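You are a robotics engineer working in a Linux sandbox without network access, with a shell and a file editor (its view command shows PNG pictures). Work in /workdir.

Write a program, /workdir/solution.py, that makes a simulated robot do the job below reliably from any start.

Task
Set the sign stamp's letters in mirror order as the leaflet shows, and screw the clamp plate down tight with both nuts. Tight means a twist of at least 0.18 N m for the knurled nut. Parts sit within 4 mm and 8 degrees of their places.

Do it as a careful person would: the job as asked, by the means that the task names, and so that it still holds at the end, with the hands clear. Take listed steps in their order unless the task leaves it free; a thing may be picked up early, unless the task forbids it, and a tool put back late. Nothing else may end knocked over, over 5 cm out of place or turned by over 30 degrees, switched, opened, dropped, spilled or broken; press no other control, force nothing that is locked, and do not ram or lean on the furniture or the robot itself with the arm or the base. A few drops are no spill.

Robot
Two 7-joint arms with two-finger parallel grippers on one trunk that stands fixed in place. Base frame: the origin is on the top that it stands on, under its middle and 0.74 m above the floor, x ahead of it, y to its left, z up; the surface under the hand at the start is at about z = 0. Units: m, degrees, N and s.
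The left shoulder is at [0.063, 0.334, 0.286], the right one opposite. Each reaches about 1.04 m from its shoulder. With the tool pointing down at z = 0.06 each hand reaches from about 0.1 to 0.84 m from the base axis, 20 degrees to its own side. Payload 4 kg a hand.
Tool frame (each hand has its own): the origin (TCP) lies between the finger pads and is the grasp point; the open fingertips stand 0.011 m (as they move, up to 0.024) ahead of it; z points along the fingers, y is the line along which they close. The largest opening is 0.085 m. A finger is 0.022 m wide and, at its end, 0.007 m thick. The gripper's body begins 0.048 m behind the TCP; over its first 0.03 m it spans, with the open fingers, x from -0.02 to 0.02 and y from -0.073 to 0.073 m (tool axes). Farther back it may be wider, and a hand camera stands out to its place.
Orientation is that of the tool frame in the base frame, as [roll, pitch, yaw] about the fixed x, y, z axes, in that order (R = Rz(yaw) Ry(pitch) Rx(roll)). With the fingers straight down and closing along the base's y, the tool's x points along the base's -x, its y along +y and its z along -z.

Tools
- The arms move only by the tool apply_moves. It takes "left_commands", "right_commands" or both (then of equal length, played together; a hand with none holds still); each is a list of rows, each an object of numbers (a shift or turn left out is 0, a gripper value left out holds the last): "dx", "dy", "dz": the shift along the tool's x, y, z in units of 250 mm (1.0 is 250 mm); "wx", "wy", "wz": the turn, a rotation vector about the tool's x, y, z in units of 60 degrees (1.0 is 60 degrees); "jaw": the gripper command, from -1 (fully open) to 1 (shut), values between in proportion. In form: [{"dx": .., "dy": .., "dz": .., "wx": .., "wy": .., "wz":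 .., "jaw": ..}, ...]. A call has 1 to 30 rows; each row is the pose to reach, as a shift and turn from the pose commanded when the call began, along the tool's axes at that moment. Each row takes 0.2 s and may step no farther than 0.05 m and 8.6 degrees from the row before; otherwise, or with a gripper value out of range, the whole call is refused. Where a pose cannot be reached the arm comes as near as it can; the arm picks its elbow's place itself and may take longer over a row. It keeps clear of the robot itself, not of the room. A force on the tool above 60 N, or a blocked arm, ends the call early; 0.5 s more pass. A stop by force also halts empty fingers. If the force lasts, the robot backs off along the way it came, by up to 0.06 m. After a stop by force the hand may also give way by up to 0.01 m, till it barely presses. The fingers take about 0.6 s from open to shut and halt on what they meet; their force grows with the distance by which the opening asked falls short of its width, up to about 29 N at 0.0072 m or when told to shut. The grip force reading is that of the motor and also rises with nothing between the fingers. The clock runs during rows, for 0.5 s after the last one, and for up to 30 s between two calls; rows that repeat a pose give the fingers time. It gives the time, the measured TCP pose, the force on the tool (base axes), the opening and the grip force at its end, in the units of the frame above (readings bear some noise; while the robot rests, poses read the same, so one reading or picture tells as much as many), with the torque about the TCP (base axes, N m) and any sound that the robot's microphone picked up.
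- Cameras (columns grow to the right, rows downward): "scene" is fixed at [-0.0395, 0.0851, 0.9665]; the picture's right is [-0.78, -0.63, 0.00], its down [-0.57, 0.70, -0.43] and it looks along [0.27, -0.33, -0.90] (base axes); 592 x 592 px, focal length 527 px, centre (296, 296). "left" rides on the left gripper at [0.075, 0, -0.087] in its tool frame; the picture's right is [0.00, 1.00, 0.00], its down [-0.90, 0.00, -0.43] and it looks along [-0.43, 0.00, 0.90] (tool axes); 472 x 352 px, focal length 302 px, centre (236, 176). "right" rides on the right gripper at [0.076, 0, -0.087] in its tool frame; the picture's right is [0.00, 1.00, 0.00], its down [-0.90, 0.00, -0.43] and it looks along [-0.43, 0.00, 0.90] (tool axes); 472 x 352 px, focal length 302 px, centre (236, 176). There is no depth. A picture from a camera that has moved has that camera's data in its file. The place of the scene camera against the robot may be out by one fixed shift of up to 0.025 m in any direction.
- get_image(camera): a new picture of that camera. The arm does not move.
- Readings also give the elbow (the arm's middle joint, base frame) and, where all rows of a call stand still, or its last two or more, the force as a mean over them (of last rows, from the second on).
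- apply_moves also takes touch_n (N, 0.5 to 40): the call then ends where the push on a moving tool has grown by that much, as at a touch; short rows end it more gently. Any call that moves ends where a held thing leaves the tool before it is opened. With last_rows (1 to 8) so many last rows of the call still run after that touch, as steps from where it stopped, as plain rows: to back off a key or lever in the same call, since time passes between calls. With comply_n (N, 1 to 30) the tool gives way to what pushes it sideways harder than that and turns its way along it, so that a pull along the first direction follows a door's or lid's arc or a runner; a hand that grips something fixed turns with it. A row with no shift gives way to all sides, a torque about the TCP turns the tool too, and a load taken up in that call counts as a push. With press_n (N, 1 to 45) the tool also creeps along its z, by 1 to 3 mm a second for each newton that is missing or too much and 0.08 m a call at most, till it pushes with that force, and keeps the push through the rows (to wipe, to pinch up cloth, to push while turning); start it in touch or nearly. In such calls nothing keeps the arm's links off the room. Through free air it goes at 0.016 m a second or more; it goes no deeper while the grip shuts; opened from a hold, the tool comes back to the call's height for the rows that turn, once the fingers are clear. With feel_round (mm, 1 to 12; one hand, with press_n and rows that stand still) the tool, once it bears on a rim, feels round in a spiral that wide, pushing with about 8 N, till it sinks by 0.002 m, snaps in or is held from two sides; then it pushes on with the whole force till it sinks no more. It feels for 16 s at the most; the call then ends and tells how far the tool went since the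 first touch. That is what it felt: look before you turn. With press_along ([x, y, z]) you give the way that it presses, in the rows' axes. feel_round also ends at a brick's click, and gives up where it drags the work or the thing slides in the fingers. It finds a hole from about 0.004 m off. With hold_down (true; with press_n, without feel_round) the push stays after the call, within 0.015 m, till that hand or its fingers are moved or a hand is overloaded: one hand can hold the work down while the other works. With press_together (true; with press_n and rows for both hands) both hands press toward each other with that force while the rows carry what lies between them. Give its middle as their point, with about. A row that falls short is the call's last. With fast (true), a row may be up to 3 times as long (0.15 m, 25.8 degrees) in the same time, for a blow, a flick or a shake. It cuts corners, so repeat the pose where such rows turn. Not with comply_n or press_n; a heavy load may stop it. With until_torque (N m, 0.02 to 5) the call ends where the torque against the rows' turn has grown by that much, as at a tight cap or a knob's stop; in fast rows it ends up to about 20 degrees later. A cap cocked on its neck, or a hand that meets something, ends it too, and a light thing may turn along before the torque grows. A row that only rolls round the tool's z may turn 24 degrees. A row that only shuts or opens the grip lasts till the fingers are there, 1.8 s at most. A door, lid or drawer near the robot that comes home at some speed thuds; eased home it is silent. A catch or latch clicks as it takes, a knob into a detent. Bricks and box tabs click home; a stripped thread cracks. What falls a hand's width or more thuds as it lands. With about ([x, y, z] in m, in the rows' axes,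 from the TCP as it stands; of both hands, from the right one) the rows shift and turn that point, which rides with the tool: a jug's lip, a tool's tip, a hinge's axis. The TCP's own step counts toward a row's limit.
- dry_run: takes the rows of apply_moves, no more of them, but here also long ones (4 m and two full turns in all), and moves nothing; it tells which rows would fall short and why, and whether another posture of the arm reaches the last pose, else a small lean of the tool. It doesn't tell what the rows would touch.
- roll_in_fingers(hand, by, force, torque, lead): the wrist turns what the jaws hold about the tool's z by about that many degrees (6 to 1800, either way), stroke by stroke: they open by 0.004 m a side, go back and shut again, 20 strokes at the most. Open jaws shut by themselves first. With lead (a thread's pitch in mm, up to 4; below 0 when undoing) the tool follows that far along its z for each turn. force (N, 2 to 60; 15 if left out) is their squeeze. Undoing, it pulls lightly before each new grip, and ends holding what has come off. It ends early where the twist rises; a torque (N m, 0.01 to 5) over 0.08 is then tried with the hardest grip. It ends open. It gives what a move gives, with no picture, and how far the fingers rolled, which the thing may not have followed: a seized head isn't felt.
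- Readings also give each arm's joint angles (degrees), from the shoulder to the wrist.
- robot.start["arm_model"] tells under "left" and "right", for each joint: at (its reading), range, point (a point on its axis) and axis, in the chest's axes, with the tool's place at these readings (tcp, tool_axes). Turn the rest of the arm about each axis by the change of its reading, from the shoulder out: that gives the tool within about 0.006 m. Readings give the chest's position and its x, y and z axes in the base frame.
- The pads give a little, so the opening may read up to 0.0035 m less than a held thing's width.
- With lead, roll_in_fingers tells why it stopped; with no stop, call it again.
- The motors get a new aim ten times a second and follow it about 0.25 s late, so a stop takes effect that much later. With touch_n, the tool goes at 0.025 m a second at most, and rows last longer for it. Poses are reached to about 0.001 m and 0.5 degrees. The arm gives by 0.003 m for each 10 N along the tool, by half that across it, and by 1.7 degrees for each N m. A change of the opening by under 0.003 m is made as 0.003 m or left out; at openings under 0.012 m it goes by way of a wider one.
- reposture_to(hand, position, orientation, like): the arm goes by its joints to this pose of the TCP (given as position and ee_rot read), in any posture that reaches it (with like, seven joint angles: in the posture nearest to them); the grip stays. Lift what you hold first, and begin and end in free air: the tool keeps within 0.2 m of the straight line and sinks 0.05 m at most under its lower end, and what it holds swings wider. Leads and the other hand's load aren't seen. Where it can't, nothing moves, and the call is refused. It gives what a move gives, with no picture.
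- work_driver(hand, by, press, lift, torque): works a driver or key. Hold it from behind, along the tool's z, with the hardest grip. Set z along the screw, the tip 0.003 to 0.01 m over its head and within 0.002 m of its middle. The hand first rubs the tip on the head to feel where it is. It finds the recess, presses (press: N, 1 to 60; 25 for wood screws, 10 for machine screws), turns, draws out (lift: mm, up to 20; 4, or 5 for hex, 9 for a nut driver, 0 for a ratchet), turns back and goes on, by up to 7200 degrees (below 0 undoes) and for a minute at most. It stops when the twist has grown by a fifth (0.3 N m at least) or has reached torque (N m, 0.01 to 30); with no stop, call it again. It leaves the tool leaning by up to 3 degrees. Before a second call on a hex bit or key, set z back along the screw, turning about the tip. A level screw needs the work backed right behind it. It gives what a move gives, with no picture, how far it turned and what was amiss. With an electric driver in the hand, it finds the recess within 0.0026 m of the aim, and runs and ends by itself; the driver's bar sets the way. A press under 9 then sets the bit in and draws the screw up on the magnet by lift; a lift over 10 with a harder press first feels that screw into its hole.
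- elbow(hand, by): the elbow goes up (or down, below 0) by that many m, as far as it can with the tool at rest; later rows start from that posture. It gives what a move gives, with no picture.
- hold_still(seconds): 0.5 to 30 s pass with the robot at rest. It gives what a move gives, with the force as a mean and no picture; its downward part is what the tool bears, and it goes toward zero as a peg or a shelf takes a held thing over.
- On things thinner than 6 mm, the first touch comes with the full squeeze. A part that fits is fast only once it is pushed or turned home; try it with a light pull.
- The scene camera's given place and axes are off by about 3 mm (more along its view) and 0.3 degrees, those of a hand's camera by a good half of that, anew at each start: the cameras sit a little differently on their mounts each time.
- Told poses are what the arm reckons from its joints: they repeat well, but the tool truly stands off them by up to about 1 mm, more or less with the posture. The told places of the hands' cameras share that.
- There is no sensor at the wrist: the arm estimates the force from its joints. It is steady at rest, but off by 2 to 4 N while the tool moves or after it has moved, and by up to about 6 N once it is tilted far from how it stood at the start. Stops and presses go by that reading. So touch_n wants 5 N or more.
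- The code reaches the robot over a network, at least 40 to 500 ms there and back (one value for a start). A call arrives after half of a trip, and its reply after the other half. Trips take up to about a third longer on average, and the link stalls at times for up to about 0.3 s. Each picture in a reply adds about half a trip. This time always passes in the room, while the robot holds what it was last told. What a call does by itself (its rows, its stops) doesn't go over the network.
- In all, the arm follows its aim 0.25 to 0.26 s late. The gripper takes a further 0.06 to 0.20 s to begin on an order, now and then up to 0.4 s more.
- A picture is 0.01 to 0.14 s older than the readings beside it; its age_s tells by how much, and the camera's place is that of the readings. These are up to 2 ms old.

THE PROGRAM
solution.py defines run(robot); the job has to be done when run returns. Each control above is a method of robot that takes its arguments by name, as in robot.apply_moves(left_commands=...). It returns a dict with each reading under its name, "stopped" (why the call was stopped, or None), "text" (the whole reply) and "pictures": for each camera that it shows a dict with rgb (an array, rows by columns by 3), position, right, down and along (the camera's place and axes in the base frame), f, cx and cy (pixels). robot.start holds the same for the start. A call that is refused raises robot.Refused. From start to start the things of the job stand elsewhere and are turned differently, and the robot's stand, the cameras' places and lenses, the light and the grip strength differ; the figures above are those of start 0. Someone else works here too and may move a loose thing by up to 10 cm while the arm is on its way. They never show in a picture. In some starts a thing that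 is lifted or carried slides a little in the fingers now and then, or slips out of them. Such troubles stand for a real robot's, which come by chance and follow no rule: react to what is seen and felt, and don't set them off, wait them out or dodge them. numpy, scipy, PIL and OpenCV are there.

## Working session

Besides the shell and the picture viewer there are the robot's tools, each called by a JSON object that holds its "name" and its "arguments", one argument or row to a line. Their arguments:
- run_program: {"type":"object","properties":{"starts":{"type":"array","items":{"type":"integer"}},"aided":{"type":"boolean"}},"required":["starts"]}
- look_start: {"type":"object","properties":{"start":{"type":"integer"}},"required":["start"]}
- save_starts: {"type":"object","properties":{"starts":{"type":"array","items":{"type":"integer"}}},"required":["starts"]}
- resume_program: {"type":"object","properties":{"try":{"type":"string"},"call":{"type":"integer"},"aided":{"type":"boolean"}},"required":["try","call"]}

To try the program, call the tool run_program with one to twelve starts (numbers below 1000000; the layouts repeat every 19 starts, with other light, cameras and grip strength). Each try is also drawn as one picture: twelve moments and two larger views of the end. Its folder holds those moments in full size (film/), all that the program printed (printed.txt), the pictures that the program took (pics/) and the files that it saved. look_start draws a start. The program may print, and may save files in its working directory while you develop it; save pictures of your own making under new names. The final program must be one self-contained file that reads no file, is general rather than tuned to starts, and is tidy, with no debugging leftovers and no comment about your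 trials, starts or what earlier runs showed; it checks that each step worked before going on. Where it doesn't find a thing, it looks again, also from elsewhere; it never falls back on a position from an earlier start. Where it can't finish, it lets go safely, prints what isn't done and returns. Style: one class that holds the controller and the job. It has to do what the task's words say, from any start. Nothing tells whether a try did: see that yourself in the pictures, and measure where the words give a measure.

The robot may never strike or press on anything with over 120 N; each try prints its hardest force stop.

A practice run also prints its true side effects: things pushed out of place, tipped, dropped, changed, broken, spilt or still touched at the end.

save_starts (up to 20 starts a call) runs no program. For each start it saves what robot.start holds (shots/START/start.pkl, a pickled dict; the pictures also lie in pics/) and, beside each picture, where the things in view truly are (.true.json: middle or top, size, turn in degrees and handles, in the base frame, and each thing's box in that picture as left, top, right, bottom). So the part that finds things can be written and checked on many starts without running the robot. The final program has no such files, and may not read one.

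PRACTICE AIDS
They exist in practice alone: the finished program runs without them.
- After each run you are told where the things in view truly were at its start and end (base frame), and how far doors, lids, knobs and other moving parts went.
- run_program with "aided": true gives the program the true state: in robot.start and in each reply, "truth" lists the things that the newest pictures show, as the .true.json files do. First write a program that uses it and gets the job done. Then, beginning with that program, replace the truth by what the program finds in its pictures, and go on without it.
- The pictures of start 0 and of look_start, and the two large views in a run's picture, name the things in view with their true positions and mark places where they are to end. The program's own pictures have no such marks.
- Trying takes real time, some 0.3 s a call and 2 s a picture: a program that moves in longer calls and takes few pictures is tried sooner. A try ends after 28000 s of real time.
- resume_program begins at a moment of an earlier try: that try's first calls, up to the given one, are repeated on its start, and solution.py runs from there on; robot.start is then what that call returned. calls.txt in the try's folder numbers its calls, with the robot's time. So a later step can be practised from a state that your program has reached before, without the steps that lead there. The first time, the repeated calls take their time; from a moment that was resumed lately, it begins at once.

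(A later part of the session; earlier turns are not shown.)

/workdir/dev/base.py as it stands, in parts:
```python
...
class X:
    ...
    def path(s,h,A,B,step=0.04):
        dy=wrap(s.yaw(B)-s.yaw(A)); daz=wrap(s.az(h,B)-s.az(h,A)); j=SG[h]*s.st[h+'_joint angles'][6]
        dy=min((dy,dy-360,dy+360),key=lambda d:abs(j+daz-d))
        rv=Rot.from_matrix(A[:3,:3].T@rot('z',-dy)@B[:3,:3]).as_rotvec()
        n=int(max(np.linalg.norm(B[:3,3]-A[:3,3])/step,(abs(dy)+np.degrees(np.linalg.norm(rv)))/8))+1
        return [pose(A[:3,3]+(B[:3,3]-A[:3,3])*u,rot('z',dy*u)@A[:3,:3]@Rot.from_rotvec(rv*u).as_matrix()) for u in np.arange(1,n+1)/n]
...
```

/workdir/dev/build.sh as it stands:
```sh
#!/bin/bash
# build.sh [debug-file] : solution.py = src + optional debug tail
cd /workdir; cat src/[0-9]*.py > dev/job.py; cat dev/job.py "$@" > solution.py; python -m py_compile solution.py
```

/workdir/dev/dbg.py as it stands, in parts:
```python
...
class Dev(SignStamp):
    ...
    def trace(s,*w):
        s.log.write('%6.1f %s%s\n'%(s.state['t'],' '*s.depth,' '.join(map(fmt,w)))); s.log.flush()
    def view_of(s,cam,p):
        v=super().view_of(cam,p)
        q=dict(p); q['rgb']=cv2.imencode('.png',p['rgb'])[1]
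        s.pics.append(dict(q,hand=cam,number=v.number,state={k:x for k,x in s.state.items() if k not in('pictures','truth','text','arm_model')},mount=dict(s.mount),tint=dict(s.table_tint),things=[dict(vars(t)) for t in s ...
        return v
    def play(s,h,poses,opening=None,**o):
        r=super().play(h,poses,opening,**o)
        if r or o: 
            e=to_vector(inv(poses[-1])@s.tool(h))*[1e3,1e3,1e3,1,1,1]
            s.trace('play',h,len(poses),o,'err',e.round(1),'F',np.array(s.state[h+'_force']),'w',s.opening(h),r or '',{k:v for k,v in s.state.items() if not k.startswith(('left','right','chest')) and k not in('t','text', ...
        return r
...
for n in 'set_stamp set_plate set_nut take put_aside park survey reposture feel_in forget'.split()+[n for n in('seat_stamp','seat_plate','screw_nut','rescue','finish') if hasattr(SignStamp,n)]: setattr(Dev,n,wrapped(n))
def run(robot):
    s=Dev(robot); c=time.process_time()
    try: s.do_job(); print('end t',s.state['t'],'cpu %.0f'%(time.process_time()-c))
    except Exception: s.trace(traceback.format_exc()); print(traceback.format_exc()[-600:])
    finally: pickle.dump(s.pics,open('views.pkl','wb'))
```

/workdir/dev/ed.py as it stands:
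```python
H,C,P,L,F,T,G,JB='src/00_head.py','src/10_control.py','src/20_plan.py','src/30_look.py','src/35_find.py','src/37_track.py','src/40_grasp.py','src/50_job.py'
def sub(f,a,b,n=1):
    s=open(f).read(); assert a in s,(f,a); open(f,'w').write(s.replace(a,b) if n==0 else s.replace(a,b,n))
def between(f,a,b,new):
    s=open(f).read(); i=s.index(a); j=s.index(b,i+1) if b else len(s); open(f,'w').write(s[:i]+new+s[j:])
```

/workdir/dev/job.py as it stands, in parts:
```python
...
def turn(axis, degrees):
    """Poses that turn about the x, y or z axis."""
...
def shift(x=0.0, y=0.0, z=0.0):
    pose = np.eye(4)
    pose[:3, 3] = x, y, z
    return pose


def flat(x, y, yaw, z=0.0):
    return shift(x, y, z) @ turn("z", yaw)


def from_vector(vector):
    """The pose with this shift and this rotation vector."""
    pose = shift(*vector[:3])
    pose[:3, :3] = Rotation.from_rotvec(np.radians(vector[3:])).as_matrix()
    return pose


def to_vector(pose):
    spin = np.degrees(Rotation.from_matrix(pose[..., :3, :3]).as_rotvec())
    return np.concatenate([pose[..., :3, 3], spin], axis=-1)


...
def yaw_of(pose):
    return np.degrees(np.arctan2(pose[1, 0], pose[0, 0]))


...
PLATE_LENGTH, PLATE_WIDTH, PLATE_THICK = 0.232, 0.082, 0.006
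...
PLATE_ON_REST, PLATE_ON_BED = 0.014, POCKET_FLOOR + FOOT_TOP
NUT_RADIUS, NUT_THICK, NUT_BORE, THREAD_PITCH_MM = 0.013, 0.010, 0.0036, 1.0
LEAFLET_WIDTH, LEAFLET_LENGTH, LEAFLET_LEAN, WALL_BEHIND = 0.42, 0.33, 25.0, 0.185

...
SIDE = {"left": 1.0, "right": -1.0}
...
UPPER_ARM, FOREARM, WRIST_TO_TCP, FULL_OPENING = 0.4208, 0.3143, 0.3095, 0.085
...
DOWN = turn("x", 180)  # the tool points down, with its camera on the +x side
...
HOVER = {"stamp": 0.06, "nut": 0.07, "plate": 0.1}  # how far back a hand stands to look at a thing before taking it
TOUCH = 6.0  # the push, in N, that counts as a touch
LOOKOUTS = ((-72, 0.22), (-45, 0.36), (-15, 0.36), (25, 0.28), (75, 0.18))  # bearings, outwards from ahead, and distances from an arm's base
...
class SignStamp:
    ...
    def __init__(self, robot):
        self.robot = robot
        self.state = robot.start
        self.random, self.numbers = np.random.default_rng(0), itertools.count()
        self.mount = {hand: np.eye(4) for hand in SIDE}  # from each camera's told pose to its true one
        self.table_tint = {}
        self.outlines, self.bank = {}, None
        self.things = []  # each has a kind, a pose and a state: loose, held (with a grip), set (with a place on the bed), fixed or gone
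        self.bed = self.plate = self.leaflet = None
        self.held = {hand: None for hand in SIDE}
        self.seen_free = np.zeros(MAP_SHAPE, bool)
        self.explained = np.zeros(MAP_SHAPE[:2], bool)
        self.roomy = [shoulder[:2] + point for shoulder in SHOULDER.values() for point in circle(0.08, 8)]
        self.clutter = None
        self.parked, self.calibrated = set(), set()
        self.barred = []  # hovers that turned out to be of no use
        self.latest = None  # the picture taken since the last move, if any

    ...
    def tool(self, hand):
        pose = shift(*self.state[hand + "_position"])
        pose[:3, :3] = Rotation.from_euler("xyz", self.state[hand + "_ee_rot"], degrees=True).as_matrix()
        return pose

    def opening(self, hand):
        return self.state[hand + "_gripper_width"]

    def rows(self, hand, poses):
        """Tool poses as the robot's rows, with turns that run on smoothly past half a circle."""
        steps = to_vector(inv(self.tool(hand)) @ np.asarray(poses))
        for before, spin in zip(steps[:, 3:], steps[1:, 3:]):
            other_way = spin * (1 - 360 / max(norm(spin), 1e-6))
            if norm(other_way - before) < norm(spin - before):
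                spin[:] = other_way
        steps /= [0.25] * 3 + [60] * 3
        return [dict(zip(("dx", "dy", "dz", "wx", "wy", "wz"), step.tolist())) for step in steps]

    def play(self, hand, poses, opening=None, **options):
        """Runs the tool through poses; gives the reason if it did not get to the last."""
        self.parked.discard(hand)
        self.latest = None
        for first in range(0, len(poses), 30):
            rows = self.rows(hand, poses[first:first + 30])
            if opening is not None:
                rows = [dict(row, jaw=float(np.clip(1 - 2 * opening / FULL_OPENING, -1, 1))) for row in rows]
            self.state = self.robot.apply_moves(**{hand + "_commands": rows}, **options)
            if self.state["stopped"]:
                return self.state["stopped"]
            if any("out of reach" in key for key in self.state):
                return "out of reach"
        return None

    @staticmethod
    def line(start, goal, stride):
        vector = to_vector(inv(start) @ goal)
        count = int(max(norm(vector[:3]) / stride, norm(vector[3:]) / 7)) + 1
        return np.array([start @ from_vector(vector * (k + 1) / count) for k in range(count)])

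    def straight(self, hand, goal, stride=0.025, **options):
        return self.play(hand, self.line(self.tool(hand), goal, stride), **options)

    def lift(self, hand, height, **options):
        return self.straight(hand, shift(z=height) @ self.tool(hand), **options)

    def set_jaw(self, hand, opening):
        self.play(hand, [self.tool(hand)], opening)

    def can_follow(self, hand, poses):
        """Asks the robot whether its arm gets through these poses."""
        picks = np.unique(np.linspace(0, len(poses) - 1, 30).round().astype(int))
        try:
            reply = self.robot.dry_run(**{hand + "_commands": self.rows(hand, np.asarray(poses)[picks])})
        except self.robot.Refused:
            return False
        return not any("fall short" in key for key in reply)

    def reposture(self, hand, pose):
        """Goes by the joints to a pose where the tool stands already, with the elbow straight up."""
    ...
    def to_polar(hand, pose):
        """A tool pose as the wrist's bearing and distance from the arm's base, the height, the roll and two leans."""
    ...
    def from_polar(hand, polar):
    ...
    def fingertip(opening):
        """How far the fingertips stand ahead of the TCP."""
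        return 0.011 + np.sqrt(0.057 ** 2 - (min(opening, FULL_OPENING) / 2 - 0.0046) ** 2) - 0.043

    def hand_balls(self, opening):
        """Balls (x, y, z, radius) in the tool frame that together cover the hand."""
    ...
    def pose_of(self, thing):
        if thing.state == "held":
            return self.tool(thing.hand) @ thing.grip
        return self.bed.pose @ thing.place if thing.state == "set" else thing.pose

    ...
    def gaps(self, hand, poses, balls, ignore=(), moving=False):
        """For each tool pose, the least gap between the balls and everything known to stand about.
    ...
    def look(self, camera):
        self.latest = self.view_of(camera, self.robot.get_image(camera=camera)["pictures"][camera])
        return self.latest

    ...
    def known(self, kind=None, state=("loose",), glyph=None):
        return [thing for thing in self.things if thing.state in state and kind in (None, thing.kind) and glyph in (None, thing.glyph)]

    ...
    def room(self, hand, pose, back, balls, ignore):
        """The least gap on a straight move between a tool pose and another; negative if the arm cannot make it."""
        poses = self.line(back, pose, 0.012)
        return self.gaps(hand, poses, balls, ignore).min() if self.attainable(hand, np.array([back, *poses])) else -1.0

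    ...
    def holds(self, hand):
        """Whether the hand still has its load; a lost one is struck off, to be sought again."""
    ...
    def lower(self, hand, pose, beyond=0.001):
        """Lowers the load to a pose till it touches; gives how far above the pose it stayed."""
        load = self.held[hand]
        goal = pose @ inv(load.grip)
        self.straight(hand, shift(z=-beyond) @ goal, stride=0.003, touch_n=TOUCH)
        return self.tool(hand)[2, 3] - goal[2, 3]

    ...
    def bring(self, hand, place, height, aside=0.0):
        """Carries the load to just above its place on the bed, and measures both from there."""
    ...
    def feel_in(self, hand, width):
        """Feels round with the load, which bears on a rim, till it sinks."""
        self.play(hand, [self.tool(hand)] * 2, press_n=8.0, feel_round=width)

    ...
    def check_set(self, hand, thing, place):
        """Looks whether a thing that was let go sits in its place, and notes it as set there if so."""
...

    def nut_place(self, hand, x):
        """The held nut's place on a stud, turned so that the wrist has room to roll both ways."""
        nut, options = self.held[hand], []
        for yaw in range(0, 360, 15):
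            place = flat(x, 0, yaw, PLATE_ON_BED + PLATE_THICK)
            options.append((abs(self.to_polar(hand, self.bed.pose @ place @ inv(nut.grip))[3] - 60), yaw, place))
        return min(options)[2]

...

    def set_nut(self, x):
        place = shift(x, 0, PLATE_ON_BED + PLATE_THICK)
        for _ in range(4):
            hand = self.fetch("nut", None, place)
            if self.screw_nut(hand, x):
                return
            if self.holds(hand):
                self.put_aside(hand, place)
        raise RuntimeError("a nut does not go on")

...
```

```bash
cd /workdir && cat > /tmp/e1.py <<'EOF'
import sys; sys.path.insert(0,'dev')
from ed import *
sub(C,"""        self.mount = {hand""","""        self.aim = {hand: self.tool(hand) for hand in SIDE}  # the poses last commanded, from which rows count
        self.mount = {hand""")
sub(C,"steps = to_vector(inv(self.tool(hand)) @ np.asarray(poses))","steps = to_vector(inv(self.aim[hand]) @ np.asarray(poses))")
between(C,"    def play(self","    @staticmethod\n    def line",'''    def play(self, hand, poses, opening=None, **options):
        """Runs the tool through poses; gives the reason if it did not get to the last."""
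        self.parked.discard(hand)
        self.latest = None
        for first in range(0, len(poses), 30):
            part = poses[first:first + 30]
            rows = self.rows(hand, part)
            if opening is not None:
                rows = [dict(row, jaw=float(np.clip(1 - 2 * opening / FULL_OPENING, -1, 1))) for row in rows]
            self.state = self.robot.apply_moves(**{hand + "_commands": rows}, **options)
            reason = self.state["stopped"] or next((key for key in self.state if "out of reach" in key), None)
            miss = to_vector(inv(part[-1]) @ self.tool(hand))
            astray = reason or "press_n" in options or norm(miss[:3]) > 0.004 or norm(miss[3:]) > 3
            self.aim[hand] = part[-1] @ from_vector(miss * (1 if astray else 0.3))  # so that an error in the aim dies away
            if reason:
                return reason
        return None

''')
sub(C,"self.play(hand, self.line(self.tool(hand), goal, stride), **options)","self.play(hand, self.line(self.aim[hand], goal, stride), **options)")
sub(C,"self.straight(hand, shift(z=height) @ self.tool(hand), **options)","self.straight(hand, shift(z=height) @ self.aim[hand], **options)")
sub(C,"self.play(hand, [self.tool(hand)], opening)","self.play(hand, [self.aim[hand]], opening)")
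sub(C,"""            return False
        return not self.state["stopped"]
""","""            return False
        self.aim[hand] = self.tool(hand)
        return not self.state["stopped"]
""")
sub(JB,"self.play(hand, [self.tool(hand)] * 2, press_n=8.0, feel_round=width)","self.play(hand, [self.aim[hand]] * 2, press_n=8.0, feel_round=width)")
between(JB,"    def nut_place","    def set_nut",'''    def station(self, hand, x):
        """The tool's pose half way through a stroke on the nut at x, rolled so that the hand has the most room."""
        balls, on_bed = self.hand_balls(NUT_OPENING), [self.bed, *self.known(state=("set",))]
        height = NUT_SEAT + 0.003 + self.fingertip(2 * NUT_RADIUS)
        polar, options = self.to_polar(hand, self.bed.pose @ shift(x, 0, height) @ DOWN), []
        for polar[3] in (0, 35, -35, 70, -70, 100, -100):
            pose = self.from_polar(hand, polar)[0]
            options.append((self.gaps(hand, pose @ turn("z", np.linspace(-70, 70, 9)), balls, on_bed).min().clip(max=0.015), pose))
        return max(options, key=lambda option: option[0])[1]

    def roll(self, hand, pose, opening=None, **options):
        """Rolls the tool to a pose, with a last row at rest."""
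        vector = to_vector(inv(self.aim[hand]) @ pose)
        if norm(vector[:3]) > 0.003 or norm(vector[3:5]) > 1.5:
            return self.straight(hand, pose, 0.008, opening=opening, **options)
        start = pose @ turn("z", -vector[5])
        angles = np.linspace(0, vector[5], int(abs(vector[5]) / 21) + 2)
        return self.play(hand, start @ turn("z", angles[1:]), opening, **options)

    def stroke(self, hand, start, steps):
        """Grips the nut on its stud, turns it by one stroke in so many steps and lets go; gives the widths between the pads."""
        self.roll(hand, start, NUT_OPENING)
        self.set_jaw(hand, 0.0)
        widths = [self.opening(hand)]
        for angle in np.linspace(0, STROKE, steps + 1)[1:]:
            if abs(widths[-1] - 2 * NUT_RADIUS) > 0.005 or self.roll(hand, start @ turn("z", angle)):
                break
            widths.append(self.opening(hand))
        self.set_jaw(hand, NUT_OPENING)
        return np.array(widths)

    def tighten(self, hand, station, steps=1):
        """Turns a nut till it stands and the pads, at their full squeeze, ride up over its knurls.

        That takes about twice the twist that is asked for. Only a nut that stands can part the pads, so a stroke in
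        which the width changes is followed by one in small steps that looks for a rise.
        """
        for count in range(36):
            widths = self.stroke(hand, station @ turn("z", 11 * (count % 2) - 62), steps)
            self.trace("stroke", count, (widths * 1e3).round(1), (self.tool(hand) - station)[:3, 3] * 1e3, self.state[hand + "_joint angles"][2])
            if len(widths) <= steps:
                return False
            if steps > 1 and (widths - np.minimum.accumulate(widths)).max() > 0.001:
                return True
            steps = 12 if np.ptp(widths) > 0.0006 else 1
        return False

    def screw_nut(self, hand, x):
        """Sets the held nut on a stud and turns it down till it is tight."""
        nut = self.held[hand]
        yaw = yaw_of(inv(self.bed.pose) @ self.station(hand, x) @ turn("z", -60) @ nut.grip)
        place = flat(x, 0, yaw, NUT_SEAT)
        if not self.bring(hand, place, 0.045):
            return False
        self.straight(hand, shift(z=0.018) @ self.bed.pose @ place @ inv(nut.grip), stride=0.008)
        above = self.lower(hand, self.bed.pose @ place, -0.004)
        self.trace("nut touch", above)
        if above > 0.009 and self.holds(hand):
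            self.feel_in(hand, 3)
        self.roll(hand, self.aim[hand] @ turn("z", 120), press_n=5.0)
        above = (inv(self.bed.pose @ place) @ self.pose_of(nut))[2, 3]
        self.trace("nut started", above)
        if above > 0.009 or not self.holds(hand):
            self.lift(hand, 0.04, stride=0.01)
            return False
        nut.state, nut.place, self.held[hand] = "set", place, None
        self.set_jaw(hand, NUT_OPENING)
        nut.tight = self.tighten(hand, self.station(hand, x))
        self.lift(hand, HOVER["nut"], stride=0.015)
        return self.check_set(hand, nut, place)

''')
sub(H,"LEAFLET_WIDTH, LEAFLET_LENGTH","NUT_SEAT = PLATE_ON_BED + PLATE_THICK\nLEAFLET_WIDTH, LEAFLET_LENGTH")
sub(H,"NUT_RADIUS, NUT_THICK, NUT_BORE, THREAD_PITCH_MM = 0.013, 0.010, 0.0036, 1.0","NUT_RADIUS, NUT_THICK, NUT_BORE = 0.013, 0.010, 0.0036")
sub(H,"TOUCH = 6.0","NUT_OPENING, STROKE = 0.035, 112.5  # the opening between strokes on a nut, and the turn of one stroke\nTOUCH = 6.0")
EOF
python /tmp/e1.py && cat > dev/x3.py <<'EOF'

class X(Dev):
    def do_job(s):
        h='left'; T=s.tool(h)
        s.set_jaw(h,.035)
        pol=s.to_polar(h,T); pol[2:]=[NUT_SEAT+.003+s.fingertip(.026),0,0,0]; st=s.from_polar(h,pol)[0]
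        print(s.tighten(h,st),s.state['t'])
        def rd(G):
            return s.state[h+'_moment'][2],to_vector(inv(G)@s.tool(h))[5],s.opening(h)*1e3
        res={}
        for name,jaw in (('open',.035),('shut',0),('open2',.035),('shut2',0)):
            s.roll(h,st@turn('z',-50),.035); s.roll(h,st@turn('z',-40),.035); s.set_jaw(h,jaw); o=[]
            for a in range(-37,40,3):
                G=st@turn('z',a); s.state=s.robot.apply_moves(left_commands=[dict(wz=3/60)]*3); s.aim[h]=s.aim[h]@turn('z',3); o.append(rd(s.aim[h]))
            s.set_jaw(h,.035); o=np.array(o); print(name,'M',o[:,0].round(2).tolist(),'\n  lag',o[:,1].round(1).tolist(),'\n  w',o[:,2].round(1).tolist() if jaw==0 else '')
        s.lift(h,.1); s.look(h)
        s.play(h,[s.aim[h]@turn('z',a) for a in range(20,330,20)]); print(s.state['text'][-420:]); a=s.tool(h); s.set_jaw(h,.04); print(to_vector(inv(a)@s.tool(h)))
        s.play(h,[s.aim[h]@turn('z',-a) for a in (10,20)]); print(to_vector(inv(a)@s.tool(h)))
Dev=X
EOF
cat dev/dbg.py dev/x3.py > /tmp/tail.py && bash dev/build.sh /tmp/tail.py
```

```text
(no output)
```

{"name": "resume_program", "arguments": {
  "try": "015_start0",
  "call": 347
}}

```text
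start 0: the program ran to its end; ended at 524 s after 8 calls; force stops 0; side effects: sign nut1 is still touched; picture: runs/019_start0/film.png
truly, at the start (base frame, m): type bed middle [0.31, -0.12, 0.018], turned -92.0 degrees; letter s stamp middle [0.131, -0.184, 0.019], turned -87.0 degrees; letter p stamp middle [0.189, 0.017, 0.019], turned -130.0 degrees; letter r stamp middle [0.357, -0.298, 0.019], turned 45.0 degrees; letter i stamp middle [0.325, 0.147, 0.019], turned -6.0 degrees; letter n stamp middle [0.115, -0.261, 0.019], turned -82.0 degrees; letter g stamp middle [0.19, -0.361, 0.019], turned 41.0 degrees; daisy stamp middle [0.11, 0.16, 0.019], turned 100.0 degrees; letter f stamp middle [0.424, 0.064, 0.019], turned 73.0 degrees; letter a stamp middle [0.295, 0.099, 0.019], turned -92.0 degrees; letter i stamp middle [0.358, 0.1, 0.019], turned -65.0 degrees; letter r stamp middle [0.339, -0.358, 0.019], turned -96.0 degrees; daisy stamp middle [0.157, -0.422, 0.019], turned -29.0 degrees; clamp plate middle [0.428, -0.125, 0.017], turned -93.0 degrees; knurled nut middle [0.24, 0.175, 0.005], turned 59.0 degrees; knurled nut middle [0.193, -0.089, 0.005], turned 153.0 degrees
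truly, at the end (base frame, m): type bed middle [0.305, -0.125, 0.018], turned -90.0 degrees; letter s stamp middle [0.326, -0.173, 0.03], turned -89.0 degrees; letter p stamp middle [0.326, -0.153, 0.03], turned -89.0 degrees; letter r stamp middle [0.325, -0.133, 0.03], turned -89.0 degrees; letter i stamp middle [0.283, -0.114, 0.03], turned 91.0 degrees; letter n stamp middle [0.325, -0.094, 0.03], turned 91.0 degrees; letter g stamp middle [0.325, -0.075, 0.03], turned -89.0 degrees; daisy stamp middle [0.283, -0.075, 0.03], turned 91.0 degrees; letter f stamp middle [0.284, -0.154, 0.03], turned -89.0 degrees; letter a stamp middle [0.283, -0.134, 0.03], turned -89.0 degrees; letter i stamp middle [0.325, -0.114, 0.03], turned -89.0 degrees; letter r stamp middle [0.283, -0.095, 0.03], turned -89.0 degrees; daisy stamp middle [0.284, -0.174, 0.03], turned -89.0 degrees; clamp plate middle [0.304, -0.125, 0.022], turned -89.0 degrees; knurled nut middle [0.24, 0.175, 0.005], turned 59.0 degrees; knurled nut middle [0.304, -0.025, 0.035], turned 108.0 degrees
~~~~~~~^^^^^^^^^^^^^^^^^^^^^^^^^^^^^^^^^^^^^^^^^^^^^^^^^^^^^^^^^
  File "solution.py", line 1382, in play
    r=super().play(h,poses,opening,**o)
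  File "solution.py", line 237, in play
    self.state = self.robot.apply_moves(**{hand + "_commands": rows}, **options)
                 ~~~~~~~~~~~~~~~~~~~~~~^^^^^^^^^^^^^^^^^^^^^^^^^^^^^^^^^^^^^^^^^
           ~~~~~~~~~~~~^^
Refused: row 1 steps farther than a row can; nothing moved
```

```bash
cd /workdir && cat runs/019_start0/log.txt | head -5 | cut -c1-200; cat > /tmp/e1.py <<'EOF'
import sys; sys.path.insert(0,'dev')
from ed import *
between(JB,"    def roll(self","    def stroke",'''    def roll(self, hand, pose, opening=None, **options):
        """Goes to a pose that differs mostly by a roll: all else is made good first, since a pure roll may go faster."""
        angle = yaw_of(inv(self.aim[hand]) @ pose)
        rest = angle - np.clip(angle, -6, 6)
        poses = [*self.line(self.aim[hand], pose @ turn("z", -rest), 0.008),
                 *pose @ turn("z", np.linspace(-rest, 0, int(np.ceil(abs(rest) / 22)) + 1)[1:])]
        return self.play(hand, poses, opening, **options)

''')
EOF
python /tmp/e1.py; bash dev/build.sh /tmp/tail.py; grep -n "bed view" runs/015_start0/log.txt | cut -c1-100 | awk '{print $1,$2,$6,$7,$8}' | tr '\n' ';'
```

```text
 521.1 stroke 0 [25.2, 24.4] [-0.2587, -0.7551, -0.0777] -14.6
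 524.0 Traceback (most recent call last):
  File "solution.py", line 1421, in run
    try: s.do_job(); print('end t',s.state['t'],'cpu %.0f'%(time.process_time()-c))
         ~~~~~~~~^^
34: 97.7 [-0.4, -0.1, -0.0];37: 107.2 [0.0, 0.0, -0.0];53: 141.4 [0.1, -0.3, 0.1];56: 150.9 [0.8, -0.0, -0.0];64: 162.8 [0.3, 0.2, 0.0];69: 190.4 [-0.6, -0.2, -0.0];77: 205.1 [-0.4, 0.5, -0.1];80: 214.6 [0.1, -0.1, 0.0];88: 226.4 [-0.2, 0.1, -0.0];91: 235.7 [0.3, -0.2, 0.0];99: 251.1 [-0.5, -0.3, -0.1];102: 260.3 [-0.3, 0.5, 0.0];111: 281.6 [1.2, 1.8, -0.0];114: 291.4 [0.0, -0.1, -0.0];122: 304.3 [1.0, 0.1, 0.0];125: 314.2 [-0.8, -0.0, -0.0];133: 333.8 [-0.2, -0.2, 0.1];136: 343.2 [0.2, 0.1, -0.1];144: 355.5 [0.1, 0.0, 0.0];147: 365.5 [0.2, -0.0, -0.0];155: 381.3 [0.3, 0.2, 0.0];160: 409.3 [-0.1, -0.3, -0.0];177: 452.1 [-1.2, -1.6, 0.0];180: 461.7 [-0.1, -0.1, 0.0];188: 474.9 [0.5, -0.5, 0.1];192: 491.0 [-0.2, 0.6, -0.0];200: 504.2 [-0.4, -0.0, 0.0];210: 689.5 [0.8, 0.5, -0.3];219: 710.9 [-1.0, 1.0, 0.0];228: 807.3 [0.0, 0.0, -0.0];
```

{"name": "resume_program", "arguments": {
  "try": "015_start0",
  "call": 347
}}

```text
start 0: the program ran to its end; ended at 954 s after 360 calls; force stops 0; side effects: none; picture: runs/020_start0/film.png
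truly, at the start (base frame, m): type bed middle [0.31, -0.12, 0.018], turned -92.0 degrees; letter s stamp middle [0.131, -0.184, 0.019], turned -87.0 degrees; letter p stamp middle [0.189, 0.017, 0.019], turned -130.0 degrees; letter r stamp middle [0.357, -0.298, 0.019], turned 45.0 degrees; letter i stamp middle [0.325, 0.147, 0.019], turned -6.0 degrees; letter n stamp middle [0.115, -0.261, 0.019], turned -82.0 degrees; letter g stamp middle [0.19, -0.361, 0.019], turned 41.0 degrees; daisy stamp middle [0.11, 0.16, 0.019], turned 100.0 degrees; letter f stamp middle [0.424, 0.064, 0.019], turned 73.0 degrees; letter a stamp middle [0.295, 0.099, 0.019], turned -92.0 degrees; letter i stamp middle [0.358, 0.1, 0.019], turned -65.0 degrees; letter r stamp middle [0.339, -0.358, 0.019], turned -96.0 degrees; daisy stamp middle [0.157, -0.422, 0.019], turned -29.0 degrees; clamp plate middle [0.428, -0.125, 0.017], turned -93.0 degrees; knurled nut middle [0.24, 0.175, 0.005], turned 59.0 degrees; knurled nut middle [0.193, -0.089, 0.005], turned 153.0 degrees
truly, at the end (base frame, m): type bed middle [0.303, -0.12, 0.018], turned -89.0 degrees; letter s stamp middle [0.325, -0.168, 0.029], turned -89.0 degrees; letter p stamp middle [0.324, -0.148, 0.029], turned -89.0 degrees; letter r stamp middle [0.324, -0.129, 0.029], turned -89.0 degrees; letter i stamp middle [0.282, -0.109, 0.029], turned 91.0 degrees; letter n stamp middle [0.324, -0.089, 0.029], turned 91.0 degrees; letter g stamp middle [0.324, -0.07, 0.029], turned -89.0 degrees; daisy stamp middle [0.282, -0.07, 0.029], turned 91.0 degrees; letter f stamp middle [0.283, -0.149, 0.029], turned -89.0 degrees; letter a stamp middle [0.282, -0.129, 0.029], turned -89.0 degrees; letter i stamp middle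 [0.324, -0.109, 0.029], turned -89.0 degrees; letter r stamp middle [0.282, -0.09, 0.029], turned -89.0 degrees; daisy stamp middle [0.283, -0.17, 0.03], turned -89.0 degrees; clamp plate middle [0.303, -0.121, 0.022], turned -89.0 degrees; knurled nut middle [0.24, 0.175, 0.005], turned 59.0 degrees; knurled nut middle [0.302, -0.02, 0.03], turned -129.0 degrees
True 796.5
open M [-0.22, -0.03, -0.04, -0.16, -0.16, 0.15, -0.03, 0.13, -0.03, 0.02, -0.07, -0.12, -0.16, -0.08, 0.07, -0.1, 0.01, -0.11, -0.18, 0.03, 0.06, 0.0, -0.13, 0.04, -0.08, -0.2] 
  lag [0.1, 0.1, 0.2, 0.4, 0.0, 0.3, 0.1, 0.2, 0.2, 0.3, 0.1, 0.1, 0.0, 0.0, 0.1, -0.1, 0.0, 0.2, 0.2, 0.3, 0.4, 0.1, 0.1, 0.2, 0.1, 0.1] 
  w 
shut M [0.22, 0.11, 0.14, 0.35, 0.22, 0.19, 0.05, 0.14, 0.15, -0.07, 0.0, -0.06, -0.18, -0.03, 0.21, 0.25, 0.38, 0.49, 0.11, -0.06, 0.16, 0.27, 0.11, 0.05, -0.07, -0.1] 
  lag [-0.4, -0.6, -0.4, -0.6, -0.3, -0.3, -0.1, -0.1, -0.2, 0.1, 0.2, 0.1, 0.3, 0.2, -0.3, -0.6, -0.4, -0.4, -0.3, -0.2, -0.1, -0.4, -0.1, -0.2, -0.0, 0.2] 
  w [24.8, 25.2, 25.2, 25.6, 25.6, 26.0, 26.0, 26.0, 25.6, 25.6, 25.2, 25.2, 24.8, 23.9, 23.9, 24.4, 24.8, 25.2, 25.6, 25.6, 26.0, 26.0, 26.0, 26.0, 25.6, 25.6]
open2 M [-0.25, -0.12, -0.1, -0.07, 0.09, -0.06, 0.18, -0.01, -0.05, -0.04, -0.2, -0.06, -0.15, -0.02, -0.17, -0.21, -0.18, -0.24, -0.07, 0.02, -0.12, -0.05, -0.3, -0.16, -0.03, 0.03] 
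  lag [-0.1, 0.4, -0.2, -0.1, 0.1, 0.1, -0.1, 0.1, -0.1, 0.1, 0.0, 0.0, -0.1, -0.1, 0.0, 0.2, 0.0, 0.2, 0.0, 0.2, 0.1, 0.2, 0.0, 0.2, 0.1, -0.1] 
  w 
shut2 M [0.22, 0.08, 0.09, 0.08, 0.18, 0.26, 0.1, 0.12, 0.15, 0.01, -0.11, -0.01, -0.06, -0.33, 0.12, 0.32, 0.33, 0.27, 0.37, 0.06, 0.05, 0.01, 0.04, -0.12, -0.07, -0.18] 
  lag [-0.5, -0.4, -0.4, -0.3, -0.3, -0.3, -0.2, 0.0, -0.3, 0.0, 0.0, -0.1, 0.2, 0.5, -0.1, -0.4, -0.6, -0.4, -0.6, -0.4, -0.3, -0.3, -0.3, -0.3, -0.2, -0.1] 
  w [24.4, 24.8, 25.2, 25.6, 25.6, 25.6, 26.0, 26.0, 26.0, 25.6, 25.6, 25.2, 24.8, 24.4, 23.9, 24.4, 24.8, 25.2, 25.2, 25.6, 25.6, 26.0, 26.0, 26.0, 25.6, 25.6]
_ee_rot: [-180.0, -0.1, 58.0]
right_force: [0.0, 2.4, -0.1]
right_moment: [-0.22, 0.04, 0.06]
right_gripper_width: 0.0316
right_finger_force: 0.1
right_joint angles: [-79.4, -7.3, -31.5, 106.0, -4.0, 80.3, 106.7]
right_elbow: [0.0431, -0.2751, 0.7031]
left joints allow a turn about the tool's z of: [0.0, -360.0]
chest position: [-0.0001, -0.0001, 0.2858]
chest axes: [[1.0, 0.0, 0.0], [0.0, 1.0, 0.0], [0.0, 0.0, 1.0]]
[-0.   0.  -0.   0.  -0.   0.4]
[  0.    -0.    -0.    -0.07   0.03 -19.8 ]
end t 954.0 cpu 1
```

```bash
cd /workdir && cut -c1-210 runs/020_start0/log.txt | head -50; sed -n 196,209p runs/015_start0/log.txt | cut -c1-200
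```

```text
 519.3 stroke 0 [23.9, 23.9] [-0.1587, -0.2551, -0.3777] -7.3
 526.2 stroke 1 [23.9, 23.9] [0.94, -1.96, 0.52] -6.1
 533.3 stroke 2 [26.0, 26.0] [-0.1587, -0.7551, -0.7777] 1.6
 539.7 stroke 3 [25.2, 23.9] [0.24, 2.04, -0.38] -1.9
 556.2 stroke 4 [25.6, 25.6, 25.6, 25.2, 25.2, 25.2, 25.2, 23.9, 23.9, 23.9, 23.9, 23.9, 23.9] [-0.0587, -0.4551, 0.7223] 24.5
 572.9 stroke 5 [25.2, 23.9, 23.9, 23.9, 23.9, 23.9, 23.9, 23.9, 23.9, 23.9, 23.9, 23.9, 23.9] [0.8413, -0.7551, 0.0223] 44.6
 592.0 stroke 6 [25.2, 25.2, 25.2, 25.2, 25.2, 25.2, 23.9, 23.9, 23.9, 23.9, 23.9, 23.9, 23.9] [-0.26, 0.84, 1.02] 58.6
 609.1 stroke 7 [25.2, 23.9, 23.9, 23.9, 23.9, 23.9, 23.9, 23.9, 23.9, 23.9, 23.9, 23.9, 23.9] [-0.5587, -0.5551, 0.3223] 62.7
 627.1 stroke 8 [25.6, 25.2, 25.2, 25.2, 25.2, 25.2, 25.2, 25.2, 25.2, 25.2, 25.2, 23.9, 23.9] [0.0413, -0.0551, -0.6777] 66.5
 644.5 stroke 9 [25.6, 25.2, 23.9, 23.9, 23.9, 23.9, 23.9, 23.9, 23.9, 23.9, 23.9, 23.9, 23.9] [0.4413, 0.7449, 0.5223] 67
 661.9 stroke 10 [25.6, 25.6, 25.6, 25.6, 25.6, 25.6, 25.6, 25.6, 25.6, 25.6, 25.6, 25.6, 25.6] [0.1413, -0.1551, 0.0223] 70.2
 668.7 stroke 11 [23.9, 23.9] [0.34, 0.04, 1.02] 15.4
 675.3 stroke 12 [25.6, 23.9] [0.04, 1.14, 0.02] 5.7
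 692.1 stroke 13 [25.2, 23.9, 23.9, 23.9, 23.9, 23.9, 23.9, 23.9, 23.9, 23.9, 23.9, 23.9, 23.9] [0.44, 3.34, -0.28] 23
 709.0 stroke 14 [25.6, 25.2, 25.2, 23.9, 23.9, 23.9, 23.9, 23.9, 23.9, 23.9, 23.9, 23.9, 23.9] [-0.36, -2.46, 1.02] 40.6
 726.3 stroke 15 [25.6, 25.2, 23.9, 23.9, 23.9, 23.9, 23.9, 23.9, 23.9, 23.9, 23.9, 23.9, 23.9] [-0.5587, -0.0551, -0.2777] 56.5
 743.8 stroke 16 [25.2, 25.2, 25.2, 25.2, 23.9, 23.9, 23.9, 23.9, 23.9, 23.9, 23.9, 23.9, 23.9] [0.04, -1.06, 1.62] 60.7
 760.9 stroke 17 [25.2, 25.2, 25.2, 23.9, 23.9, 23.9, 23.9, 23.9, 23.9, 23.9, 23.9, 23.9, 23.9] [0.3413, 0.4449, -0.2777] 65.5
 778.0 stroke 18 [25.6, 25.2, 25.2, 23.9, 23.9, 23.9, 23.9, 23.9, 23.9, 23.9, 23.9, 23.9, 24.4] [-0.46, -1.66, 0.82] 69.1
 796.5 stroke 19 [24.8, 23.9, 25.2, 26.0, 25.6, 24.8, 24.4, 25.6, 26.0, 25.6, 24.8, 24.4, 25.6] [-0.4587, -0.0551, 0.2223] 69.5
 952.0 play left 16 {} err [-0.2, -0.1, 0.2, -0.1, -0.1, -113.2] F [-2.4, -0.3, 1.0] w 0.0344 left hand out of reach, approached as far as the arm can 
 492.8  take way(left nut:None:loose P(0.1922 -0.0894 0.0265 y-90.0 l0.0))
 496.9   play left 11 {'touch_n': 8.0} err [-0.3, 0.0, -0.0, -0.0, -0.0, -0.1] F [-1.1, 1.8, -0.5] w 0.0388  
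 500.6  screw_nut left -0.1
 504.2   grip view63 True [0.8, 0.3, 0.4, 1.9, 0.1, 0.0] sup [0.8695 63]
 504.2   bed view63 True [-0.4, -0.0, 0.0] sup [0.7731 98]
 507.8   play left 5 {'touch_n': 6.0} err [0.3, -0.4, -0.4, -0.3, 0.1, -0.0] F [-0.3, 1.2, -0.7] w 0.0239 stopped in row 5 (left hand): the force on the tool changed by as much as was asked; the comma
 507.8   nut touch 0.006387
 511.5   play left 6 {'press_n': 4.0} err [0.2, 0.2, 0.8, -0.0, 0.2, -0.3] F [0.7, 2.8, 1.3] w 0.0239  
 511.5   nut started 0.00561
 580.8   rolled None 1000 [0.3123, -0.0207, 0.0551]
 583.5   play left 10 {} err [0.1, -0.8, -0.4, 0.1, -0.2, -47.8] F [0.3, 0.1, 0.5] w 0.0392 out of reach 
 654.9   rolled None 880 [0.3127, -0.021, 0.0558]
 656.9   play left 9 {} err [0.7, -0.3, -0.4, 0.1, -0.2, -48.5] F [1.8, -0.4, 1.3] w 0.0384 out of reach 
 687.9   rolled the grip shut on nothing 160 [0.3116, -0.0201, 0.0608]
```

```bash
cd /workdir && sed -n 340,352p runs/015_start0/calls.txt | cut -c1-260; echo; head -12 runs/019_start0/calls.txt | cut -c1-200; tail -9 runs/019_start0/calls.txt | cut -c1-260; python - <<'EOF'
import pickle
for d in ('019','020'):
    V=pickle.load(open(f'runs/{d}_start0/views.pkl','rb'))
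    for v in V: print(d,v['state']['left_position'],v['state']['left_ee_rot'])
V=pickle.load(open('runs/015_start0/views.pkl','rb'))
for v in V[62:66]:
    print(v['number'],v['state']['t'],v['state']['left_position'],[t['pose'][:2,3] for t in v['things'] if t['kind']=='bed'])
EOF
```

```text
340 499.2 s apply_moves
341 500.6 s apply_moves
342 500.7 s dry_run
343 504.2 s apply_moves
344 504.3 s get_image
345 505.8 s apply_moves
346 507.8 s apply_moves
347 511.5 s apply_moves
348 512.5 s apply_moves
349 516.3 s apply_moves
350 580.8 s roll_in_fingers
351 583.5 s apply_moves
352 654.9 s roll_in_fingers

1 2.6 s apply_moves
2 3.4 s apply_moves
3 3.5 s dry_run
4 5.3 s apply_moves
5 5.5 s dry_run
6 9.7 s apply_moves
7 9.8 s get_image
8 11.7 s dry_run
9 13.7 s apply_moves
10 13.8 s get_image
11 15.5 s dry_run
12 17.5 s apply_moves
346 507.8 s apply_moves
347 511.5 s apply_moves
348 512.5 s apply_moves
349 516.6 s apply_moves
350 517.9 s apply_moves
351 519.9 s apply_moves
352 521.1 s apply_moves
353 523.0 s apply_moves
354 524.0 s apply_moves
020 [0.3016, -0.0199, 0.1531] [-179.9, -0.3, -93.3]
62 492.8 [0.1925, -0.0904, 0.0962] [array([ 0.3090991 , -0.12011131])]
63 504.2 [0.3124, -0.0204, 0.0956] [array([ 0.3090991 , -0.12011131])]
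64 689.5 [0.3112, -0.02, 0.1303] [array([ 0.30909595, -0.11968287])]
65 699.6 [0.3109, 0.3969, 0.3402] [array([ 0.30960225, -0.12046793])]
```

```bash
cd /workdir && cat > /tmp/e1.py <<'EOF'
import sys; sys.path.insert(0,'dev')
from ed import *
sub(C,"""            astray = reason or "press_n" in options or norm(miss[:3]) > 0.004 or norm(miss[3:]) > 3
            self.aim[hand] = part[-1] @ from_vector(miss * (1 if astray else 0.3))  # so that an error in the aim dies away
""","""            astray = reason or "press_n" in options or norm(miss[:3]) > 0.006 or norm(miss[3:]) > 3
            in_air = len(part) > 1 and not options  # only then does a miss tell of an error in the aim, which is to die away
            self.aim[hand] = part[-1] @ from_vector(miss * (1 if astray else 0.3 * in_air))
""")
between(JB,"    def stroke(self","    def screw_nut",'''    def stroke(self, hand, start):
        """Grips the nut on its stud, turns it by one stroke and lets go; gives the widths between the pads before and after."""
        self.roll(hand, start, NUT_OPENING)
        self.set_jaw(hand, 0.0)
        before = self.opening(hand)
        if abs(before - 2 * NUT_RADIUS) < 0.005:
            self.roll(hand, start @ turn("z", STROKE), until_torque=0.9)
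        after = self.opening(hand)
        self.set_jaw(hand, NUT_OPENING)
        return before, after

    def tighten(self, hand, station):
        """Turns a nut till it stands fast and the pads, at their full squeeze, ride up over its knurls.

        That takes about twice the twist that is asked for. A stroke begins on the flats where the last one ended,
        and its length brings the pads onto a ridge if the nut does not follow.
        """
        angle, rises = -STROKE / 2, 0
        for count in range(32):
            before, after = self.stroke(hand, station @ turn("z", angle))
            self.trace("stroke", count, angle, before * 1e3, after * 1e3, ((self.tool(hand) - station)[:3, 3] * 1e3).round(1), self.state[hand + "_joint angles"][2])
            rises += after - before > 0.0009
            if rises == 2 or abs(after - 2 * NUT_RADIUS) > 0.005:
                break
            angle += STROKE + KNURL / 4 * (after > 2 * NUT_RADIUS - 0.0014)
            angle = (angle + (STROKE + KNURL) / 2) % KNURL - (STROKE + KNURL) / 2
        return rises == 2

''')
sub(H,"NUT_RADIUS, NUT_THICK, NUT_BORE = 0.013, 0.010, 0.0036","NUT_RADIUS, NUT_THICK, NUT_BORE, KNURL = 0.013, 0.010, 0.0036, 45.0")
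sub(JB,"np.linspace(-70, 70, 9)","np.linspace(-80, 80, 9)")
sub(JB,"(0, 35, -35, 70, -70, 100, -100)","(0, 30, -30, 60, -60, 90, -90)")
sub('dev/dbg.py',"if r or o: ","if r or set(o)-{'until_torque'}: ")
sub('dev/dbg.py',"s.pics.append(dict(q,","s.pics.append(dict(q,truth=s.robot.last_truth() if hasattr(s.robot,'last_truth') else None,")
sub('dev/dbg.py',"def run(robot):\n    s=Dev(robot)","""class Tap:
    def __init__(s,r): s.r=r; s.t=r.start.get('truth'); s.n=0; s.sounds=[]
    def last_truth(s): return s.t
    def __getattr__(s,k):
        f=getattr(s.r,k)
        if k in('start','Refused'): return f
        def g(*a,**kw):
            s.n+=1; r=f(*a,**kw); s.t=r.get('truth') or s.t
            for line in r['text'].splitlines():
                if any(w in line for w in('sound','thud','crack','click','heard')): s.job.trace('SOUND',line[:200])
            return r
        return g
def run(robot):
    robot=Tap(robot); s=robot.job=Dev(robot)""")
sub('dev/dbg.py',"s.log.write('%6.1f %s%s\\n'%(s.state['t'],","s.log.write('%3d %6.1f %s%s\\n'%(s.robot.n,s.state['t'],")
EOF
python /tmp/e1.py; bash dev/build.sh dev/dbg.py
```

```text
(no output)
```

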